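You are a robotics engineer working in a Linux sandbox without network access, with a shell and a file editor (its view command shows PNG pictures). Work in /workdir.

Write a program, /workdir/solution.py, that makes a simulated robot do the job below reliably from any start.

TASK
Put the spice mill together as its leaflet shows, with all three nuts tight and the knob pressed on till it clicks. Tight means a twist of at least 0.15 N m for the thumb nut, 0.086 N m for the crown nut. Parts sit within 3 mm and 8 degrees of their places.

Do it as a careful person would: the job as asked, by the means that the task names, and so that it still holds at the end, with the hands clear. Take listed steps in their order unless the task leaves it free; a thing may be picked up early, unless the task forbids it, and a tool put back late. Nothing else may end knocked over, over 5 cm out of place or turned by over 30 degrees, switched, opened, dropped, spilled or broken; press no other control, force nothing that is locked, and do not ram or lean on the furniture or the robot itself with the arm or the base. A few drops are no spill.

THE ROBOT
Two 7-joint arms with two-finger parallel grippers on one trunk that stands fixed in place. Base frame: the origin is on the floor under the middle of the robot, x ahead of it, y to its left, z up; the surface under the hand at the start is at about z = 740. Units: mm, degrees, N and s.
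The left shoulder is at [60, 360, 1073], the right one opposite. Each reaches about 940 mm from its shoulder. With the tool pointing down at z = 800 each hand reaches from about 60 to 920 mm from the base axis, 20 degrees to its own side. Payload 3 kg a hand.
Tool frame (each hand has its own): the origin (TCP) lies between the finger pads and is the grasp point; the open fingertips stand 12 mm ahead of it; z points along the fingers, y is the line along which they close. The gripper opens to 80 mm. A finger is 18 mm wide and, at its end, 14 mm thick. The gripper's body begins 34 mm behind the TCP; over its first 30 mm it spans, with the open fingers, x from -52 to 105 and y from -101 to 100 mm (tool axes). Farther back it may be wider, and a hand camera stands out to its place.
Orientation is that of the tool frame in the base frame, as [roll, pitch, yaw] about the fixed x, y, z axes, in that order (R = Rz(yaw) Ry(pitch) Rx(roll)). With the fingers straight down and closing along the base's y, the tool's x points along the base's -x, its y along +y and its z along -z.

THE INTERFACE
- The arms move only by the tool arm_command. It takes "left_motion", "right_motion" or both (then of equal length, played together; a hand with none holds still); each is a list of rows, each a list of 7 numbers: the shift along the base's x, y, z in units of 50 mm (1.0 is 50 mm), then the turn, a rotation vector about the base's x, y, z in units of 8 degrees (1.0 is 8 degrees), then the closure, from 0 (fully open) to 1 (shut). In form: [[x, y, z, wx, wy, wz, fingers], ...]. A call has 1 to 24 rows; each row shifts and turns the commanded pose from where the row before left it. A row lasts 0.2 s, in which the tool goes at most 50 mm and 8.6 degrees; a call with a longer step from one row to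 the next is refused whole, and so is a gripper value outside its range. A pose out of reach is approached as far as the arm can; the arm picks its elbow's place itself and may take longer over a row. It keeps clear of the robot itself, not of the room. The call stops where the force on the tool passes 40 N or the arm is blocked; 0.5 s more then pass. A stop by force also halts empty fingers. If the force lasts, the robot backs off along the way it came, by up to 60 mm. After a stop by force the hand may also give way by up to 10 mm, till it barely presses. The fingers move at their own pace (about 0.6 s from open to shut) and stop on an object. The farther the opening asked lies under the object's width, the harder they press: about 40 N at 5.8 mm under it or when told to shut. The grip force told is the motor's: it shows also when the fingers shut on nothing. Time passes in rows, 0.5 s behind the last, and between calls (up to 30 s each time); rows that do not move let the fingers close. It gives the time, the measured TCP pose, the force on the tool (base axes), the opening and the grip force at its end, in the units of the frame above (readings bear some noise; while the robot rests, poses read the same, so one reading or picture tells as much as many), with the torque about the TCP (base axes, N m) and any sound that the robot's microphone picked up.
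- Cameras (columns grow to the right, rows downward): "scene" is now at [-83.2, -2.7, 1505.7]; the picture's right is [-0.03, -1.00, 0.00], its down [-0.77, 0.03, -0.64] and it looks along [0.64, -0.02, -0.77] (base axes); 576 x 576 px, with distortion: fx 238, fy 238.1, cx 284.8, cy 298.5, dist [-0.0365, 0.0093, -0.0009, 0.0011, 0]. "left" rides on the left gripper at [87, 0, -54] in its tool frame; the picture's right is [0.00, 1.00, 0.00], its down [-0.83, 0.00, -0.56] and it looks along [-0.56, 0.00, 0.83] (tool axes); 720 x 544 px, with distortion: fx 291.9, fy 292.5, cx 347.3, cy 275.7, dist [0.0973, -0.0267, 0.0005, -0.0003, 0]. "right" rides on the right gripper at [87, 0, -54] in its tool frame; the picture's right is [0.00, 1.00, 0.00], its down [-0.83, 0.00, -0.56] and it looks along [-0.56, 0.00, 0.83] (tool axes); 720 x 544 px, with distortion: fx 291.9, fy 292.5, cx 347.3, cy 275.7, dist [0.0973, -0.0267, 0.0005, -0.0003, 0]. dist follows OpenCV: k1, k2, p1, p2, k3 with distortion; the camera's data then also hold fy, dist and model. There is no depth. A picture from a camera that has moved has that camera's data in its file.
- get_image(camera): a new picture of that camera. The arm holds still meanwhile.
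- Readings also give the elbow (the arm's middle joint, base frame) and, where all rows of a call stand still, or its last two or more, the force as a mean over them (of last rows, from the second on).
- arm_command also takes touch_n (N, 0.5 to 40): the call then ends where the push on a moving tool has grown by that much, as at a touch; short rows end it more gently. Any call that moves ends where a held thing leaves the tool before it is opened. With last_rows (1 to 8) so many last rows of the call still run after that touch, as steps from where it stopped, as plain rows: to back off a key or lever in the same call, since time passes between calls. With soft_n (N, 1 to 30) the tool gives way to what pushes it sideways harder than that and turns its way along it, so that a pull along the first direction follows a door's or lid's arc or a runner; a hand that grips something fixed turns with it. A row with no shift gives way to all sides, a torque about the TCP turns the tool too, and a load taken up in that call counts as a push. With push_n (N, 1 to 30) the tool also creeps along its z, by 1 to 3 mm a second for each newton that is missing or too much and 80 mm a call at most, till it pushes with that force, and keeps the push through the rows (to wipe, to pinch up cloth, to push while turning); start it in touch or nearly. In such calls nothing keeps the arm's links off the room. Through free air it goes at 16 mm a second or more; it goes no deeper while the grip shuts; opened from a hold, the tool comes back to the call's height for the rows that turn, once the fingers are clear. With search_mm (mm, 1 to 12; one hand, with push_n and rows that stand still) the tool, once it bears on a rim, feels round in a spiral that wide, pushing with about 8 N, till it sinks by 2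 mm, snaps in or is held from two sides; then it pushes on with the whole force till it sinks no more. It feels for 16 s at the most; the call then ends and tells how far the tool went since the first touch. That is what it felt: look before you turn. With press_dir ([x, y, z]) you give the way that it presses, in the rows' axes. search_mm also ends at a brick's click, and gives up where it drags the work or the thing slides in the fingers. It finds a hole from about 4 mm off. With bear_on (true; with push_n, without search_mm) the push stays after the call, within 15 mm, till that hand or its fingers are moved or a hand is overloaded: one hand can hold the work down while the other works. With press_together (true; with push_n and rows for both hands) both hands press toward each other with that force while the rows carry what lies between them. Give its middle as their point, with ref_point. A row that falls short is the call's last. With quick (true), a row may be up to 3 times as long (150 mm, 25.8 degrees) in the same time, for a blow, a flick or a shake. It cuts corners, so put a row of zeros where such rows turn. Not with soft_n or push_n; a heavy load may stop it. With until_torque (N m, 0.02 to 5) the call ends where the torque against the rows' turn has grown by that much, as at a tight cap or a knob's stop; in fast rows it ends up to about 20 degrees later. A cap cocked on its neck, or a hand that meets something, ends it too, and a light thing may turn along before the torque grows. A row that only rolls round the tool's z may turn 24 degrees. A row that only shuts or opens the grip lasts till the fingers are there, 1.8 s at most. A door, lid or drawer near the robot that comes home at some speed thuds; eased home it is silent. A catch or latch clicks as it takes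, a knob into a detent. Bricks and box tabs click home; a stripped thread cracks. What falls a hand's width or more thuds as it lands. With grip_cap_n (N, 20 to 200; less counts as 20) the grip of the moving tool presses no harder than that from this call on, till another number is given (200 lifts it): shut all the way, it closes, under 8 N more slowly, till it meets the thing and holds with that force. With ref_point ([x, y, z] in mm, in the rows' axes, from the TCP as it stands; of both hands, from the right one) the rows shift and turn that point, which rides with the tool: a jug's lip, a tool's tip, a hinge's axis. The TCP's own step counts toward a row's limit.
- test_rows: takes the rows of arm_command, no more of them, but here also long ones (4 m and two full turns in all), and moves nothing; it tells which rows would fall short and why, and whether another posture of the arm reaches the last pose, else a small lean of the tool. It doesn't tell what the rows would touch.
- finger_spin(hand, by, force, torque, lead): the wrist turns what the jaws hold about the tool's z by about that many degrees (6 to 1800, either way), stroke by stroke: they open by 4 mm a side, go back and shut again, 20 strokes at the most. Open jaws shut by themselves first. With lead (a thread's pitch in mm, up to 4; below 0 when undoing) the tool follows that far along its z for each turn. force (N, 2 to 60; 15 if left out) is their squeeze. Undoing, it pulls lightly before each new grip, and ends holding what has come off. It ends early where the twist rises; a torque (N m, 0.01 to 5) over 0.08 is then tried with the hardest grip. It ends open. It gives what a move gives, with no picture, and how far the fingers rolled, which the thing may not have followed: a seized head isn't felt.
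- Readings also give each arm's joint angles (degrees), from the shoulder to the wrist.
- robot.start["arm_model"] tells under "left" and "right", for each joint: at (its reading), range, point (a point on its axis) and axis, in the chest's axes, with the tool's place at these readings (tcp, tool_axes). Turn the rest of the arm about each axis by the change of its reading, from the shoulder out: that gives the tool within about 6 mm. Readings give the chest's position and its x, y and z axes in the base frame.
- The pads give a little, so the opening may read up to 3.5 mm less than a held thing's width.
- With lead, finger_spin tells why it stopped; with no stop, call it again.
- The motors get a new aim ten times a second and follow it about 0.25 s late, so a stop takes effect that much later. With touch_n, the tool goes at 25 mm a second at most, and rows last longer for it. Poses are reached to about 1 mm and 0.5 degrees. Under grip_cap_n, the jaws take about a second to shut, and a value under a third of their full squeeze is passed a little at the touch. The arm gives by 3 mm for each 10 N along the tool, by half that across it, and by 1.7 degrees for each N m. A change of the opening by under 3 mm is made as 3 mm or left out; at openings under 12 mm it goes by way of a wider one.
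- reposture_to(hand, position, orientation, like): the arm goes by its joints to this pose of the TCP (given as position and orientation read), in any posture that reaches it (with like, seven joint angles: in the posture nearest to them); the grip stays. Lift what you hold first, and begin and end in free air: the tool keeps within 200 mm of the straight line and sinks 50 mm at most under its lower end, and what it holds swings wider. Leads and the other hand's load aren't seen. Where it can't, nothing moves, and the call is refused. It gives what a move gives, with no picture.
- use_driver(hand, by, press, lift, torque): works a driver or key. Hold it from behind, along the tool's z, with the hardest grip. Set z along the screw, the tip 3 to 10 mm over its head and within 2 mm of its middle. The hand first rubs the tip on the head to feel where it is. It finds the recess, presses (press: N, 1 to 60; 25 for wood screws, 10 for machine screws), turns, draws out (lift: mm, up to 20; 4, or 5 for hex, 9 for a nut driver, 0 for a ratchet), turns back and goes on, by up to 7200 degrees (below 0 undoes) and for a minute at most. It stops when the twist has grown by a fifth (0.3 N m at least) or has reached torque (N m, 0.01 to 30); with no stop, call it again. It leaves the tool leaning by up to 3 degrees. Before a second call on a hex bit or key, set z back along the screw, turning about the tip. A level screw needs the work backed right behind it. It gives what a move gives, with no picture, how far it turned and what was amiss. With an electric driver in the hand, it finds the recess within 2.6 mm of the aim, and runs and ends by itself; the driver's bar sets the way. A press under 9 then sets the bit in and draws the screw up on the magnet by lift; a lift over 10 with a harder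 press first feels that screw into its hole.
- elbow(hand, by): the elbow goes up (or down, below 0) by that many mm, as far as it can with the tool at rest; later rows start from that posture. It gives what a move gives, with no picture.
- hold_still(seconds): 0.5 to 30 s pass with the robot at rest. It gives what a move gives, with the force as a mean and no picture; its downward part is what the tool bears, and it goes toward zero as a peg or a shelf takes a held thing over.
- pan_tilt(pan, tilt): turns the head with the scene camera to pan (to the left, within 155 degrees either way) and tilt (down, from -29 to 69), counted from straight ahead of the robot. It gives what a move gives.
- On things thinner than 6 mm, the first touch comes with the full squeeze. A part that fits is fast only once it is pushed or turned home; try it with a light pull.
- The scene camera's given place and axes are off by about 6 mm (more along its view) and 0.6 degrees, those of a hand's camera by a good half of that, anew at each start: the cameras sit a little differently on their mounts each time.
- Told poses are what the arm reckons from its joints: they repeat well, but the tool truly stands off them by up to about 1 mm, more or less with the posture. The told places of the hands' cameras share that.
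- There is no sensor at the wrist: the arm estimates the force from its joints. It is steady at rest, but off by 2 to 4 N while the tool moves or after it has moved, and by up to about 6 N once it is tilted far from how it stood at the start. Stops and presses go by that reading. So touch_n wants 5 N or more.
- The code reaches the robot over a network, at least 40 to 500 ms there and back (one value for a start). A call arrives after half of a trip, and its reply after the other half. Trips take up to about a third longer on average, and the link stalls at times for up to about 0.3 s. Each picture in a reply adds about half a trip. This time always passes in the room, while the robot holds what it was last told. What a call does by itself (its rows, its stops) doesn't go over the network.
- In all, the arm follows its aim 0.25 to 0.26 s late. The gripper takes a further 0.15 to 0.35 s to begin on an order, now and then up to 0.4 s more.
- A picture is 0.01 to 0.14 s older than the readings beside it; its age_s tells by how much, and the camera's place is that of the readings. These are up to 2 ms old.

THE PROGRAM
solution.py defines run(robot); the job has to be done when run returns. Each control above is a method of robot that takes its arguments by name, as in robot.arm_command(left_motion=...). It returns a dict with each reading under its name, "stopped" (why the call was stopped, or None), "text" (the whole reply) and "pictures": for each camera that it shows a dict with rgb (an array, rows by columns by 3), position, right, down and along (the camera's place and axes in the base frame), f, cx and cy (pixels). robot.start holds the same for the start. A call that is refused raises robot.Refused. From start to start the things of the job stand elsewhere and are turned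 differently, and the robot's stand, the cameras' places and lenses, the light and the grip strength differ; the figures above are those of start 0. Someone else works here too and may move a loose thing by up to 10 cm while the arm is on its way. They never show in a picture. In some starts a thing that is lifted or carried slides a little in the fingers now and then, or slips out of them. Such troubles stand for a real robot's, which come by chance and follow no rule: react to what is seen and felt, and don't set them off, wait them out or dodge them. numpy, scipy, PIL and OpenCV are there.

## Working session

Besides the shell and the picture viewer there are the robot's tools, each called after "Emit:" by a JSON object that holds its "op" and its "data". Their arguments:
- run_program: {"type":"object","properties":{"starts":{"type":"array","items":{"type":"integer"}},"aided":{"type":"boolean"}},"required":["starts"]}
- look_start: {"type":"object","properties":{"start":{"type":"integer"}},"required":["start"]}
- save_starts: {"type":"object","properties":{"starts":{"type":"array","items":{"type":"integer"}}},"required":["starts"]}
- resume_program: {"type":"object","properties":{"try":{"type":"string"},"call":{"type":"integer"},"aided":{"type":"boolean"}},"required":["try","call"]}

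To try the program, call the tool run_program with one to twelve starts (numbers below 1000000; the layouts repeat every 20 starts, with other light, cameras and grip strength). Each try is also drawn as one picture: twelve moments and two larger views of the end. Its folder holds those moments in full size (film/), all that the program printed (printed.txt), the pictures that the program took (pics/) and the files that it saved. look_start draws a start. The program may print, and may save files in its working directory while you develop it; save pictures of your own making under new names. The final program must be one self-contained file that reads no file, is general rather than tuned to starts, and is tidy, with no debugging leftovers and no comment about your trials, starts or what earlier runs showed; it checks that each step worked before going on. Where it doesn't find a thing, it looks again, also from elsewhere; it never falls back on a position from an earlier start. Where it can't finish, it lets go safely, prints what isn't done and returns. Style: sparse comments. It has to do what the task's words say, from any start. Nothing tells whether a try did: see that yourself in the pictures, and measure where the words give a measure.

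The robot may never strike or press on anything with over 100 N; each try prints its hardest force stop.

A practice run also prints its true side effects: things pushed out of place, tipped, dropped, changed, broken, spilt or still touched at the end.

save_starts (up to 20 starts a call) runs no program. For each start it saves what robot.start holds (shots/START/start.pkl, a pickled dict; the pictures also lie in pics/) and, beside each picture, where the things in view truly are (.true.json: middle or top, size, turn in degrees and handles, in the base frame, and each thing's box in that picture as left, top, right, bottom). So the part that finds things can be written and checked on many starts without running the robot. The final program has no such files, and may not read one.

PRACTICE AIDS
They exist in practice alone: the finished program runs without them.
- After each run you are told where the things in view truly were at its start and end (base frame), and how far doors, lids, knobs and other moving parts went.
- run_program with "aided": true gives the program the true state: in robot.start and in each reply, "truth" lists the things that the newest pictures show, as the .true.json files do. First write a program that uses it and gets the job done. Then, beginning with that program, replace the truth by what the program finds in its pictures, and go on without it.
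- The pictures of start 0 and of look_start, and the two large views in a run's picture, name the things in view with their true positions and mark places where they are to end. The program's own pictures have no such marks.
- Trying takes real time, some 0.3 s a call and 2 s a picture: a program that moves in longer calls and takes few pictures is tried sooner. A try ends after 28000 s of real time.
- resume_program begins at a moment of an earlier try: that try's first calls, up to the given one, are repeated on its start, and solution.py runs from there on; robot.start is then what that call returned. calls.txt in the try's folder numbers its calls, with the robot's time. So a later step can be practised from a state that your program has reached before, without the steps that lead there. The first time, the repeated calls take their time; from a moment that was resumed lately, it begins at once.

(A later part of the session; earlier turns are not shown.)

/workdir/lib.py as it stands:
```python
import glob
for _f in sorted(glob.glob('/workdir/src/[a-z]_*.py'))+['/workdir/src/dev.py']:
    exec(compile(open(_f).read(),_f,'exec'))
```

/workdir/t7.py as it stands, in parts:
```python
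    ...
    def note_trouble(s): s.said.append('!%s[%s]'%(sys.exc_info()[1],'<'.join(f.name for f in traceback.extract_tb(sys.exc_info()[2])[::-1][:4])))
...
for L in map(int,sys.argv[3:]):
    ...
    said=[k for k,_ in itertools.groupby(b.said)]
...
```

```bash
cd /workdir && python3 - <<'E'
s=open('t7.py').read()
s=s.replace("say=print; print=lambda","say=print; import lib; lib.refine=refine; lib.print=lambda")
s=s.replace("' '.join(x for x in said if FALL or x[0] in '(!BTN')","' '.join(dict.fromkeys(x for x in said if x[0] in '<(!BTN'))[:420]").replace("a[0][:40]","a[0][:22]")
open('t7.py','w').write(s)
E
OMP_NUM_THREADS=1 timeout 200 python3 t7.py 0 0 13 2>&1 | tail -5
```

```text
13 T (drawR) (collR) (spacR15) BOX (thumR15) (knobR24) The spice mill is put  550c 30s 0 []
```

```bash
cd /workdir && (OMP_NUM_THREADS=1 timeout 560 python3 t7.py 1 0 5 0 1 2 3 4 6 7 8 > /tmp/a.txt 2>&1 &) ; OMP_NUM_THREADS=1 timeout 540 python3 t7.py 1 0 9 10 11 12 14 15 16 17 18 19 2>&1 | sed 's/The spice mill is put /OK/' | cut -c1-330; sleep 15; sed 's/The spice mill is put /OK/' /tmp/a.txt | cut -c1-330
```

```text
9 T (ringR) BOX (thumR) (washR24) (knobL24) OK 517c 29s 0 []
10 T BOX (cranL) (knobR24) OK 497c 18s 0 []
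11 T (washR) BOX (thumL15) (drawR) (cranR) (knobR) (knobR24) OK 557c 35s 0 []
12 T BOX (spacR15) (knobR) (knobL24) OK 529c 20s 0 []
14 - BOX (thumR15) (collR15) (knobR15) (knobL24) OK 538c 21s 0 []
15 - (drawR) (coneL30) (thumR) BOX (spacR24) (thumR15) (cranR) (knobR24) (knobL24) OK 577c 54s 0 []
16 - (spacL15) BOX (coneR) (knobR24) OK 521c 26s 0 []
17 - (thumR) BOX (cranR15) (knobR24) OK 525c 22s 0 []
18 - (collR) BOX (thumR) (knobR) (knobL24) OK 538c 24s 0 []
19 - BOX (coneL15) (thumR) (knobR24) OK 524c 18s 0 []
5 T (spacL15) BOX (washR) (thumR) (knobR) (knobL24) OK 531c 31s 0 []
0 T BOX (cranR) (knobL24) OK 507c 18s 0 []
1 T (cranR) (knobR24) OK 487c 14s 0 []
2 T (thumR24) BOX (knobR15) (thumR47) (cranL) (crowR30) (knobR24) OK 566c 29s 12 [('r', 745, -112, 923, 63, 30), ('r', 745, -112, 923, 55, 30)]
3 T BOX (thumR) (knobR) (knobR24) OK 520c 18s 0 []
4 T BOX (thumR) (knobR24) OK 507c 18s 0 []
6 T (coneL) BOX (collR) (spacR15) (cranR) (knobR15) (knobL24) OK 564c 52s 0 []
7 T BOX (knobR47) OK 497c 17s 0 []
8 T BOX (knobL) (thumR15) (thumR) (knobR24) OK 537c 24s 0 []
```

```bash
cd /workdir; ls; wc -l src/*.py; cat build.sh
```

```text
__pycache__
a44.py
a47.py
an.py
build.sh
clean_038.py
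cmp.py
cr.py
dr.py
dr2.py
dr3.py
ed.py
f1.py
f2.py
f3.py
fitlib.py
fs.py
fs2.py
fs3.py
geo.py
go3.sh
k.py
k47.py
layouts.py
lg.sh
lib.py
lint.py
meas.py
mont.py
p_box.pkl
p_r.pkl
pics
rp.py
runs
shots
sk.py
slides.py
slot.py
solution.py
src
src_028
src_029
src_037
src_038
start0
sv.py
sv10.py
sv11.py
sv2.py
sv3.py
sv4.py
sv5.py
sv6.py
sv7.py
sv8.py
sv9.py
t1.py
t2.py
t3.py
t4.py
t5.py
t6.py
t7.py
tab.py
tl.py
   318 src/a_shapes.py
   210 src/b_vision.py
   170 src/c_arm.py
   170 src/d_bench.py
    36 src/dev.py
   164 src/e_chart.py
    11 src/ex1.py
    16 src/ex10.py
    41 src/ex11.py
    40 src/ex12.py
    28 src/ex13.py
    16 src/ex14.py
    19 src/ex15.py
    27 src/ex16.py
    48 src/ex17.py
     4 src/ex18.py
    26 src/ex2.py
    24 src/ex3.py
    18 src/ex4.py
    17 src/ex5.py
    38 src/ex6.py
    20 src/ex7.py
    17 src/ex8.py
    11 src/ex9.py
    38 src/ex_base.py
    54 src/exlib.py
   288 src/f_survey.py
   359 src/g_hands.py
   148 src/h_box.py
   421 src/j_steps.py
     1 src/o1.py
  2798 total
#!/bin/bash
cd /workdir
if [ -z "$1" ]; then
  cat src/[a-z]_*.py | grep -vE '^\s+self\.(note|trace|note_step|note_trouble)\(' > solution.py
else
  cat src/[a-z]_*.py src/dev.py "$@" > solution.py
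  echo "open('/workdir/NOTES.md').close()" >> solution.py
fi
python3 -m py_compile solution.py
```

```bash
cd /workdir; ./build.sh; python3 lint.py; cat t7.py; (OMP_NUM_THREADS=1 timeout 560 python3 t7.py 1 1 0 1 2 3 4 5 6 7 8 9 > /tmp/t7a.txt 2>&1 &) ; (OMP_NUM_THREADS=1 timeout 560 python3 t7.py 1 1 10 11 12 13 14 15 16 17 18 19 > /tmp/t7b.txt 2>&1 &)
```

```text
unused run
long [1276]
# offline kinematic run of the whole job: t7.py NOISE_SEED FALLEN(0/1) layouts...
from lib import *
import sys, layouts, types, random, traceback
os.chdir('/tmp'); exec(open('/workdir/src/exlib.py').read()); os.chdir('/workdir')
START=pickle.load(open('shots/1/start.pkl','rb'))
class Refused(Exception): pass
class Fake:
    Refused=Refused
    def __init__(s):
        s.start=dict(START); s.r=dict(START); s.r['text']=''; s.r['stopped']=None; s.n=0; s.rows=0; s.truth=[]
        s.p={k:frame(START[k+'_position'],Rotation.from_euler('xyz',START[k+'_orientation'],degrees=True).as_matrix()) for k in ('left','right')}
    def arm_command(s,**a):
        s.n+=1; s.r=dict(s.r); s.r['text']='heard click' if a.get('push_n') else ''
        for k in s.p:
            for row in a.get(k+'_motion',[]):
                s.rows+=1; roll=abs(np.dot(row[3:6],s.p[k][:3,2]))>0.999*norm(row[3:6])
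                if norm(row[:3])>1 or norm(row[3:6])*8>(24 if roll else 8.6): raise Refused('step %s'%np.round(row,2))
                s.p[k]=frame(spot(s.p[k])+50*np.array(row[:3]))@turn(*8*np.array(row[3:6]))@frame(rotation=s.p[k][:3,:3])
                arm=s.b.arms[k=='right']
                if not arm.reaches(s.p[k],-12): s.b.odd.append((k[0],*(spot(s.p[k])).round().astype(int).tolist(),round(facing(s.p[k])),round(lean_of(s.p[k]))))
            s.r[k+'_position']=spot(s.p[k]); s.r[k+'_orientation']=Rotation.from_matrix(s.p[k][:3,:3]).as_euler('xyz',degrees=True)
        return s.r
Arm.width=property(lambda a: min(max(a.opening,getattr(a,'stop',0)),getattr(a,'cap',80)))
Arm.square_elbow=lambda a:None
Arm.view=lambda a:types.SimpleNamespace(arm=a,tool=a.pose,hiders=[])
Arm.torque=property(lambda a:np.array([0,0,0.5*(getattr(a,'strokes',0)>12)]))
_regrip=Arm.regrip
def regrip(a,*k): a.strokes=getattr(a,'strokes',0)+1; a.stop=23; _regrip(a,*k)
Arm.regrip=regrip
def refine(views,shape,pose,*a,**k): return pose,1.0
Bench.note=Bench.trace=Bench.note_step=lambda *a,**k:None
class T(Assembly):
    def measure(s,views,thing,reach=6): return thing.pose@shift(*s.rnd.normal(0,.7,2)),1
    def see_load(s,arm,view): return arm.hold
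    def has_slid(s,arm,view): return False
    def face_box(s,v): pass
    def find_tip(s,v): return np.eye(4)
    def find_square(s,v): return s.rnd.uniform(-45,45)
    def find_crank(s,v): s.k+=1; return s.rnd.choice([0.3,4,-4,15]) if s.k%3 else 0.2
    def drawer_out(s,v,d):
        s.k+=1; out=0 if s.k%2==0 else 46; d.seat=shift(y=-out)@DRAWER_SEAT; d.pose=s.box.pose@d.seat; return out
    def pick(s,t,g): g.arm.stop=g.span-1; s.said.append(f'{t.name[:4]}{g.arm.side[0].upper()}{lean_of(t.pose@inverse(g.hold)):.0f}'.replace('L0','L').replace('R0','R')); return super().pick(t,g)
    def put_down(s,a,*k): s.said[-1]='('+s.said[-1]+')'; super().put_down(a,*k)
    def let_go(s,a): super().let_go(a); a.stop=0
    def wind(s,a,*k): a.strokes=0; super().wind(a,*k); a.stop=0
    def move_box(s,path):
        for a in s.arms: a.cap=18.7; a.stop=0
        s.said.append('BOX'); 
        try: super().move_box(path)
        finally:
            for a in s.arms: a.cap=80
    def survey(s):
        s.overview(); s.box_views()
        for t in s.all:
            if t not in s.things:
                t.pose=shift(*t.middle[:2],TABLE)@levelled(t.name,t.pose); s.things.append(t)
    def knock(s,t):
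        spots=[(x,y) for x in range(380,800,10) for y in range(-380,300,10)]
        for _ in range(200):
            x,y=spots[s.rnd.integers(len(spots))]; r=FALLEN.get(t.name,[np.eye(4)]); p=standing(x,y,s.rnd.uniform(0,360))@rested(t.shape,r[s.rnd.integers(len(r))])
            if s.room(t.shape,p,[t])>2: t.pose=p; s.said.append(f'<{t.name[:4]}{tilt_of(p):.0f}@{x},{y}>'); return
    def bring(s,t,*a,**k):
        if FALL and t not in s.done and s.rnd.random()<.25: s.knock(t)
        s.done.append(t); return super().bring(t,*a,**k)
    def note_trouble(s): s.said.append('!%s[%s]'%(sys.exc_info()[1],'<'.join(f.name for f in traceback.extract_tb(sys.exc_info()[2])[::-1][:4])))
seed,FALL=int(sys.argv[1]),int(sys.argv[2]); say=print; import lib; lib.refine=refine; lib.print=lambda *a:b.said.append(a[0][:22]) if not a[0].startswith('Trouble') else None
for L in map(int,sys.argv[3:]):
    r=Fake(); b=r.b=T(r); b.rnd=np.random.default_rng(seed*100+L); b.said=[]; b.odd=[]; b.k=0; b.done=[]; t0=time.time()
    if os.path.exists(f'pics/bench{L+20}.pkl'):
        things,te=pickle.load(open(f'pics/bench{L+20}.pkl','rb')); b.fixtures=[terrain(te['heights'],te['low'])]
    else:
        things=sorted(truths(layouts.layout(L)),key=lambda t:t[0]!='box')
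        b.fixtures=[terrain(pickle.load(open(f'pics/ter{L}.pkl','rb')),np.array([260,-600,0.]))] if os.path.exists(f'pics/ter{L}.pkl') else []
    b.things=[Thing(n,p@shift(*b.rnd.normal(0,1,2))) for n,p in things]; b.all=list(b.things)
    if seed:
        t=b.movable[b.rnd.integers(len(b.movable))]
        for _ in range(30):
            p=frame(b.rnd.uniform(30,100)*heading(b.rnd.uniform(0,360)))@t.pose
            if b.room(t.shape,p,[t])>8 and p[0,3]>340: t.pose=p; break
    b.work()
    said=[k for k,_ in itertools.groupby(b.said)]
    say(L,'T' if b.fixtures else '-',' '.join(dict.fromkeys(x for x in said if x[0] in '<(!BTN'))[:420],f'{r.n}c {time.time()-t0:.0f}s',len(b.odd),b.odd[:2],flush=True)
```

```bash
cd /workdir; cat src/j_steps.py
```

```text
# ---------------------------------------------------------------- fitting parts

class Fitting(Placing):
    def seatings(self, arm, hold, thing, seat, opening, ways=None):
        """The turns of a seat in the box at which the hand can hold the thing there, best first.
        ways are the directions in the box that the hand may face, each with the arc that it has to roll through."""
        found = []
        yaws = np.arange(0, 360, thing.name != 'spindle' and thing.shape.period or 15)
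        if ways:
            yaws = [way - facing(seat @ inverse(hold)) for way, _ in ways]
        for yaw, arc in zip(yaws, [arc for _, arc in ways] if ways else itertools.repeat(0)):
            turned = seat @ turn(z=yaw)
            tool = self.box.pose @ turned @ inverse(hold)
            if lean_of(tool) < 70 and arm.reaches(tool, roll=arc) and self.clearance(arm, tool, opening, self.mill + [thing]) > 8:
                room = self.clearance(arm, tool, opening, [thing])
                if room > 0.2:
                    strain = arm.strain(tool) if lean_of(tool) > 20 else abs(arm.wrist_angle(tool)) / 30
                    found.append((min(room, 10) - strain, turned))
        return [turned for _, turned in sorted(found, key=lambda pair: -pair[0])]

    def look_at_mill(self, arm, tool, twice=True):
        """Measures the box, and checks what the hand holds, from over a tool pose."""
        top = self.CRUISE + 15 - self.lowest(arm, tool)
        views = self.looks(arm, tool, (top, top + 25), twice and (top, top + 25))
        self.find_box(views, 10)
        if arm.load and self.has_slid(arm, views[-1]):
            self.slides[arm.load.name] += 1
            if self.slides[arm.load.name] < 3:
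                raise Failed('the %s has slid in the fingers' % arm.load.name)
        return views

    def look_down(self, arm=None):
        arm = arm or min(self.arms, key=lambda arm: arm.parked)
        return self.look_at_mill(arm, tool_at(spot(self.box.pose), bearing(spot(self.box.pose) - arm.shoulder)))

    def bring(self, thing, seat, ways=None, drop=0.0, later=()):
        """Fetches the thing and holds it high by its seat, in a grasp that serves for the later seats too.
        Returns the arm, the seat as turned, and the views."""
        self.targets[thing.name], release = seat, raised(seat, drop)
        arm = self.fetch(thing, lambda g: all(self.seatings(g.arm, g.hold, thing, s, g.span + 10, ways) for s in (release, *later)))
        release = self.seatings(arm, arm.grasp.hold, thing, release, arm.grasp.span + 10, ways)[0]
        tool = self.box.pose @ release @ inverse(arm.hold)
        if norm(seat[:2, 3]) < 1 and seat[2, 3] > 100:
            beside = [tool @ shift(y=y) for y in (-70, 70)]
            tool = min(beside, key=lambda pose: norm(spot(pose) - arm.shoulder))
        return arm, raised(release, -drop), self.look_at_mill(arm, tool, drop > 0)

    def leave(self, arm, seat):
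        thing = arm.load
        self.let_go(arm)
        thing.seat, thing.pose = seat, self.box.pose @ seat
        self.rise(arm)
        return thing

    def height_off(self, views, thing):
        """How far over its seat the thing shows; infinite where it doesn't show there."""
        self.hide(views, thing)
        pose, support = refine(views, thing.shape, thing.pose, (0.4, 0.4, 5, 0.01, 0.01, 3), reaches=(5, 3, 2, 1.5))
        self.note('seated', thing, views, pose, support)
        return pose[2, 3] - thing.pose[2, 3] if support > 0.4 else np.inf

    def confirm(self, arm, thing):
        """Looks, if need be from more sides, whether the thing sits at its seat."""
        if abs(self.height_off([arm.view()], thing)) > 2:
            views = self.look_down(arm)
            if abs(self.height_off(views, thing)) > 3.2:
                self.forget(thing)
                raise Failed('the %s does not sit at its place' % thing.name)

    def find_tip(self, views):
        """Measures how far the spindle, which has some play, leans off the box's axis near its tip."""
        self.hide(views, self.fitted('spindle'))
        pose, _ = sweep(views, SHAPES['tip'], self.box.pose, 4, 0.5)
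        pose, support = refine(views, SHAPES['tip'], pose, (1, 1, 0.3, 0.01, 0.01, 0.01), reaches=(2, 1.5, 1.5))
        self.note('tip', Thing('tip', self.box.pose), views, pose, support)
        return shift(*0.9 * apply(inverse(self.box.pose), spot(pose))[:2]) if support > 0.4 else np.eye(4)

    def stack(self, name, height, entry=TIP, drop=0.0, yaw=0.0):
        """Puts a part on the mill's axis; with drop it slides the last of the way, where the hand can't follow."""
        if not self.fitted(name):
            lean = self.find_tip(self.look_down()) if self.fitted('hopper') else np.eye(4)
            arm, seat, _ = self.bring(self.loose(name), shift(z=height) @ turn(z=yaw), drop=drop)
            self.sink(arm, self.place_of(lean @ raised(seat, drop)), entry - height - drop, 0.0 if drop else 1.0)
            self.confirm(arm, self.leave(arm, seat))

    def find_crank(self, views):
        """Measures where the crank points and how it hangs."""
        crank = self.fitted('crank')
        self.hide(views, crank)
        moves = [turn(z=yaw) @ turn(y=droop) for yaw in range(-15, 15) for droop in (0, 3, 6, 9)]
        seats = [shift(z=133) @ turn(z=yaw) for yaw in range(0, 360, 30)]
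        scores = np.array([rate(views, crank.shape, self.box.pose @ seat, moves, 1.0) for seat in seats])
        i, j = np.unravel_index(scores.argmax(), scores.shape)
        pose = self.box.pose @ seats[i] @ moves[j]
        pose, support = refine(views, crank.shape, pose, (0.5, 0.5, 1, 0.01, 2, 5), pose[:3, :3])
        self.note('crank', crank, views, pose, support)
        if support < 0.4:
            raise Failed('the crank does not show on the spindle')
        crank.pose, crank.seat = pose, inverse(self.box.pose) @ pose
        return yaw_of(crank.seat)

    def swing(self, arm, by, step):
        """Takes the hand round the mill's axis."""
        axis = frame(spot(arm.pose @ arm.hold if arm.load else self.box.pose))
        shares = np.linspace(0, 1, int(abs(by) / step) + 2)[1:]
        if not arm.play([axis @ turn(z=by * s) @ inverse(axis) @ arm.aim for s in shares]):
            raise Failed('the crank does not turn')

    def wind(self, arm, nut, thread, way):
        """Runs a nut down in strokes until the twist is felt. way is where the hand faces at mid-stroke."""
        height = nut.seat[2, 3]

        def tool(yaw):
            return self.place_of(tool_at([*nut.seat[:2, 3], height + thread.tips + 12], way + yaw))

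        top = self.CRUISE - self.lowest(arm, tool(0))
        if apart(arm.aim, tool(0)) > 5:
            self.travel(arm, raised(tool(0), top), alone=False)
        arm.grip(thread.opening)
        arm.move(raised(tool(0), arm.aim[2, 3] - tool(0)[2, 3]))
        if not arm.ease(tool(0), 10):
            raise Failed('the hand met something at the %s' % nut.name)
        arm.settle(tool(0))
        yaw, cap, free = 0.0, 20, []
        for _ in range(60):
            arm.regrip(thread.opening, nut.seat[2, 3] - height, thread.arc - yaw, cap)
            nut.seat[2, 3] = height
            if not thread.opening - 11 < arm.width < thread.opening - 4:
                self.forget(nut)
                raise Undone('the %s is not between the fingers' % nut.name)
            yaw, felt, widths = thread.arc, [], [arm.width]
            if len(free) < 8 or height > thread.tight + 0.8 * thread.pitch:
                free.append(arm.torque[2])
                step = 2 * thread.arc
            else:
                step = 20
            while yaw > -thread.arc:
                step = min(step, yaw + thread.arc)
                if not arm.play(arm.rolls(arm.aim, -step)):
                    raise Failed('the hand was stopped at the %s' % nut.name)
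                yaw -= step
                height = max(height - thread.pitch * step / 360, thread.tight)
                felt.append(arm.torque[2] - np.median(free))
                widths.append(arm.width)
                if len(felt) >= 8 and np.mean(felt[-8:]) > thread.twist + 0.06:
                    self.trace(arm, 'tight %s' % np.round(felt, 2))
                    arm.grip(thread.opening + 3, grip_cap_n=200)
                    nut.seat[2, 3] = thread.tight
                    nut.pose = self.box.pose @ nut.seat
                    return
                step = 1.5 if np.mean(felt[-2:]) > thread.twist else 4 if cap > 20 or max(felt[-2:]) > 0.1 else 20
            self.trace(arm, 'stroke %.1f cap %d %s %s' % (height, cap, np.round(felt, 2), np.round(widths, 1)))
            if len(felt) == 1:
                free.append(arm.torque[2])
            elif max(widths - np.minimum.accumulate(widths)) > 0.7 or len(felt) > 12 and np.median(felt) > 0.09:
                cap = 200
        raise Failed('the %s does not get tight' % nut.name)


# ---------------------------------------------------------------- the leaflet's steps

# heights of the nut's foot when set on and when tight, its pitch, the twist asked for,
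# and the hand's stroke: half arc, opening, fingertips over the nut's foot
Thread = collections.namedtuple('Thread', 'loose tight pitch twist arc opening tips')
THUMB = Thread(88.0, 81.3, 1.0, 0.15, 50, 30.5, 7.0)
CROWN = Thread(145.7, 141.3, 0.8, 0.086, 45, 29.5, 3.0)
DRAWER_SEAT = shift(0, -70, 10)

# the drawer's way in, by its right rear corner: place in the box, yaw and dip. The corner comes down on the base plate
# and enters first, then the side finds the slot's wall and the rest swings in
DRAWER_WAY = [shift(x, y, 10 + z) @ turn(z=yaw) @ turn(x=-dip) @ shift(-29, -100) for x, y, z, yaw, dip in (
    (26, -83, 3.5, 8, 3), (26, -74, 3.5, 8, 3), (26, -74, -1, 8, 3), (26, -66, -1, 8, 3), (30.5, -66, -1, 8, 3),
    (31, -66, -1, 0, 3), (29.5, -50, -1, 0, 2), (29, -18, -0.3, 0, 0))]


class Assembly(Fitting):
    def insert_drawer(self):
        self.place_box()
        drawer = self.loose('drawer')
        arm = self.fetch(drawer, lambda g: all(self.seatings(g.arm, g.hold, drawer, DRAWER_WAY[k], 72) for k in (0, -1)),
                         [Thing('corridor', self.box.pose, CORRIDOR)])
        self.look_at_mill(arm, self.box.pose @ DRAWER_WAY[0] @ inverse(arm.hold))
        tools = [self.place_of(pose) @ inverse(arm.hold) for pose in DRAWER_WAY]
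        arm.move(raised(tools[0], 25), step=20)
        if not arm.ease(tools[0], 10):
            raise Failed('the drawer met something before the box')
        arm.settle(tools[0])
        if not self.slips_in(arm, tools[1:-1]) or not arm.ease(tools[-1], 14):
            arm.move(tools[-2], tools[0], step=8)
            raise Failed('the drawer does not go in')
        self.leave(arm, DRAWER_WAY[-1])

    def slips_in(self, arm, poses):
        """Whether the hand gets through the poses without shoving the box, which gives way unfelt; the other hand watches it."""
        watcher = arm.other
        self.travel(watcher, tool_at(spot(self.box.pose) + [-10, 130 * watcher.sign, 190], -75 * watcher.sign), OPEN, alone=False)
        self.find_box([watcher.view()])
        before = self.box.pose
        went = all(arm.ease(pose, 14) for pose in poses)
        after, support = refine(self.hide([watcher.view()], self.box), self.box.shape, before, UPRIGHT, reaches=(20, 12, 7, 4, 2, 1.5))
        self.trace(arm, 'drawer started %s %.1f %.2f' % (went, apart(before, after), support))
        self.park(watcher)
        if support > 0.45:
            self.set_box(after)
        arm.check_grip()
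        return went and support > 0.45 and apart(before, after) < 5

    def close_drawer(self):
        drawer = self.fitted('drawer')
        for _ in range(4):
            pusher = tool_at([0, -106.5, 36], 90)
            arm = min(self.arms, key=lambda arm: arm.strain(self.box.pose @ pusher) + arm.parked)
            self.look_at_mill(arm, self.box.pose @ shift(y=-30) @ pusher)
            out = self.drawer_out([arm.view()], drawer)
            if out < 1.5:
                return
            start = self.box.pose @ shift(y=-out - 10) @ pusher
            self.travel(arm, raised(start, 30), 0)
            if not arm.ease(start, 10):
                raise Failed('the hand met something before the drawer')
            arm.ease(self.box.pose @ shift(y=1.5) @ pusher, 15)
            arm.move(self.box.pose @ shift(y=-15) @ pusher, step=15)
            self.rise(arm)
        raise Failed('the drawer does not shut')

    def drawer_out(self, views, drawer):
        """Measures how far the drawer stands out."""
        self.hide(views, drawer)
        outs = np.arange(-2, 100, 1.0)
        knob = self.box.pose @ DRAWER_SEAT @ shift(0, -8, 20) @ turn(x=90)
        scores = [rate(views, SHAPES['drawer knob'], knob @ shift(z=out), [np.eye(4)], 0.6)[0] for out in outs]
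        drawer.seat = shift(y=-outs[np.argmax(scores)]) @ DRAWER_SEAT
        drawer.pose = self.box.pose @ drawer.seat
        self.note('out', Thing('drawer knob', knob), views, knob @ shift(z=outs[np.argmax(scores)]), max(scores))
        return outs[np.argmax(scores)]

    def insert_spindle(self):
        if not self.fitted('spindle') and fallen(self.loose('spindle').pose):
            self.place_box()
        self.stack('spindle', 48, BUSH)

    def set_thumb_nut(self, stud):
        if any(t.name == 'thumb nut' and norm(t.seat[:2, 3] - stud) < 1 for t in self.mill[1:]):
            return
        nuts = [t for t in self.named('thumb nut') if t.seat is None] or [self.loose('thumb nut')]
        nut = max(nuts, key=lambda t: t.pose[1, 3] * np.sign(apply(self.box.pose, (*stud, 0))[1] - self.box.pose[1, 3]))
        arm, seat, _ = self.bring(nut, shift(*stud, THUMB.loose), [(bearing(stud) + 180, THUMB.arc)])
        self.sink(arm, self.place_of(seat), 96 - THUMB.loose)
        arm.grip(THUMB.opening)
        arm.load, nut.seat, nut.pose = None, seat, self.box.pose @ seat

    def tighten_thumb_nut(self, stud):
        nut = min((t for t in self.mill if t.name == 'thumb nut'), key=lambda t: norm(t.seat[:2, 3] - stud))
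        way = bearing(stud) + 180
        tool = self.box.pose @ tool_at([*stud, 100], way)
        arm = min((arm for arm in self.arms if arm.reaches(tool, 0, THUMB.arc)), key=lambda arm: apart(arm.aim, tool), default=None)
        if not arm:
            raise Failed('the thumb nut is out of reach')
        self.park(arm.other)
        self.wind(arm, nut, THUMB, way)
        self.rise(arm)
        views = self.look_at_mill(arm, tool)
        if abs(self.height_off(views, nut)) > 2.5:
            raise Failed('the thumb nut is not down on the hopper')

    def fit_crank(self):
        if not self.fitted('crank'):
            views = self.look_down()
            lean, yaw, ahead = self.find_tip(views), self.find_square(views), shift(z=133.5)
            arm, seat, _ = self.bring(self.loose('crank'), ahead @ turn(z=yaw), later=[ahead])
            self.sink(arm, self.place_of(lean @ seat), TIP - 133.5, 0.5)
            self.swing(arm, -yaw_of(inverse(self.box.pose) @ arm.pose @ arm.hold), 4)
            self.leave(arm, shift(z=133))
        views = self.look_down()
        try:
            self.find_crank(views)
        except Failed:
            self.forget(self.fitted('crank'))
            raise

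    def find_square(self, views):
        """Measures how the spindle's square is turned in the box."""
        spindle = self.fitted('spindle')
        self.hide(views, spindle)
        pose, _ = sweep(views, SHAPES['square'], spindle.pose, 1.5, 0.5, range(-45, 45, 3))
        pose, support = refine(views, SHAPES['square'], pose, (1, 1, 0.5, 0.01, 0.01, 5), reaches=(2, 1.5, 1.5))
        self.note('square', Thing('square', spindle.pose), views, pose, support)
        if support < 0.4:
            raise Failed("the spindle's square does not show")
        return wrap(yaw_of(pose) - yaw_of(self.box.pose), 90)

    def tighten_crown_nut(self):
        """One hand forks the crank's end, so that the spindle can't turn along."""
        arm, helper = self.arms
        nut = self.fitted('crown nut')
        yaw = self.find_crank(self.look_down(arm))
        if abs(yaw) > 25:
            yaw = self.point_crank()
        fork = self.box.pose @ turn(z=yaw) @ tool_at([78, 0, 136], 180, 65)
        self.travel(helper, fork @ shift(z=-45), 50)
        if not helper.ease(fork, 10):
            raise Failed('the hand met something at the crank')
        helper.settle(fork)
        helper.grip(20.5)
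        self.swing(helper, -yaw, 3)
        self.wind(arm, nut, CROWN, 0)
        self.rise(arm)
        helper.grip(40)
        helper.move(helper.aim @ shift(z=-45), step=15)
        views = self.look_down(arm)
        self.find_crank(views)
        if abs(self.height_off(views, nut)) > 2.5:
            raise Failed('the crown nut is not down on the crank')

    def press_knob(self):
        knob, crank = self.loose('knob'), self.fitted('crank')
        pin = shift(CRANK_THROW, 0, 8)
        arm, seat, views = self.bring(knob, frame(spot(crank.seat @ pin)), [(0, 0), (180, 0)])
        self.find_crank(views)
        seat[:3, 3] = spot(crank.seat @ pin)
        arm.clicked = False
        self.sink(arm, self.place_of(seat), 13, 0.0, 5.0)
        for force in (12, 18, 24, 30, 30, 30):
            if not arm.clicked:
                arm.play([arm.aim] * 6, push_n=force)
                self.trace(arm, 'push %.1f' % self.left_to_go(arm, self.box.pose @ seat))
        if not arm.clicked:
            raise Failed('the knob does not click')
        arm.play([arm.aim] * 4, push_n=2)
        self.leave(arm, seat)

    def point_crank(self):
        """Nudges the crank, between nearly shut fingers, to where the leaflet has it. Returns what is left."""
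        crank, knobs = self.fitted('crank'), [t for t in self.mill if t.name == 'knob']
        cage, height = (27.5, 172) if knobs else (19.5, 144)
        arm = self.arms[1]
        for trial in range(6):
            yaw = self.find_crank(self.look_at_mill(arm, self.box.pose @ turn(z=yaw_of(crank.seat)) @ tool_at([50, 0, height], 180)))
            for knob in knobs:
                knob.seat = crank.seat @ shift(CRANK_THROW, 0, 8)
                knob.pose = self.box.pose @ knob.seat
            if abs(yaw) < 1 + trial / 4:
                return yaw
            tool = self.box.pose @ turn(z=yaw) @ tool_at([CRANK_THROW if knobs else 50, 0, height], 180)
            self.travel(arm, raised(tool, 30), cage + 14)
            if not arm.ease(tool, 8):
                raise Failed('the hand met something at the crank')
            arm.settle(tool)
            arm.grip(cage)
            self.swing(arm, -yaw, 1.5)
            arm.settle(self.box.pose @ turn(z=-yaw) @ inverse(self.box.pose) @ tool)
            arm.grip(cage + 12)
            self.rise(arm)
        raise Failed('the crank does not stay where it should point')

    def recover(self):
        """Frees the hands after a step that went wrong; what one still holds goes back where it was."""
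        for arm in self.arms:
            if arm.load and arm.grip(0) < arm.grasp.span / 2:
                self.forget(arm.load)
                arm.load = None
            if not arm.load and arm.opening < 28:
                arm.grip(max(arm.width + 8, arm.opening), grip_cap_n=200)
            if not arm.load and lean_of(arm.aim) > 50:
                arm.move(arm.aim @ shift(z=-45), step=15)
            self.rise(arm)
        for arm in self.arms:
            if arm.load:
                self.put_down(arm, arm.origin, arm.origin)

    def steps(self):
        yield 'the drawer', self.insert_drawer
        yield 'shutting the drawer', self.close_drawer
        yield 'the spindle', self.insert_spindle
        yield 'the cone burr', lambda: self.stack('cone', 66.5, drop=40.5)
        yield 'the ring burr', lambda: self.stack('ring', 70, drop=29)
        yield 'the spacer', lambda: self.stack('spacer', 86.5, drop=13)
        yield 'the hopper', lambda: self.stack('hopper', LID, TIP - 30, yaw=-45)
        for order, stud in zip(('first', 'second'), STUDS):
            yield 'the %s thumb nut' % order, functools.partial(self.set_thumb_nut, stud)
            yield 'tightening the %s thumb nut' % order, functools.partial(self.tighten_thumb_nut, stud)
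        yield 'the washer', lambda: self.stack('washer', 120)
        yield 'the collar', lambda: self.stack('collar', 125)
        yield 'the crank', self.fit_crank
        yield 'the crown nut', lambda: self.stack('crown nut', CROWN.loose)
        yield 'tightening the crown nut', self.tighten_crown_nut
        yield 'the knob', self.press_knob
        yield 'pointing the crank', self.point_crank

    def work(self):
        steps, failures = list(self.steps()), collections.Counter()
        index, unsure = 0, True
        while index < len(steps) and failures[index] < 6:
            try:
                if unsure:
                    self.recover()
                    self.survey()
                    unsure = False
                steps[index][1]()
                self.note_step(index, steps[index][0])
                index += 1
            except Exception as trouble:
                print('Trouble with %s: %s.' % (steps[index][0], trouble))
                self.note_trouble()
                failures[index] += 1
                index -= isinstance(trouble, Undone)
                unsure = True
        try:
            self.recover()
            for arm in self.arms:
                self.park(arm)
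        except Exception as trouble:
            print('The hands are not back at rest: %s.' % trouble)
        undone = ', '.join(name for name, _ in steps[index:])
        print('Not done: %s.' % undone if undone else 'The spice mill is put together.')


def run(robot):
    Assembly(robot).work()
```

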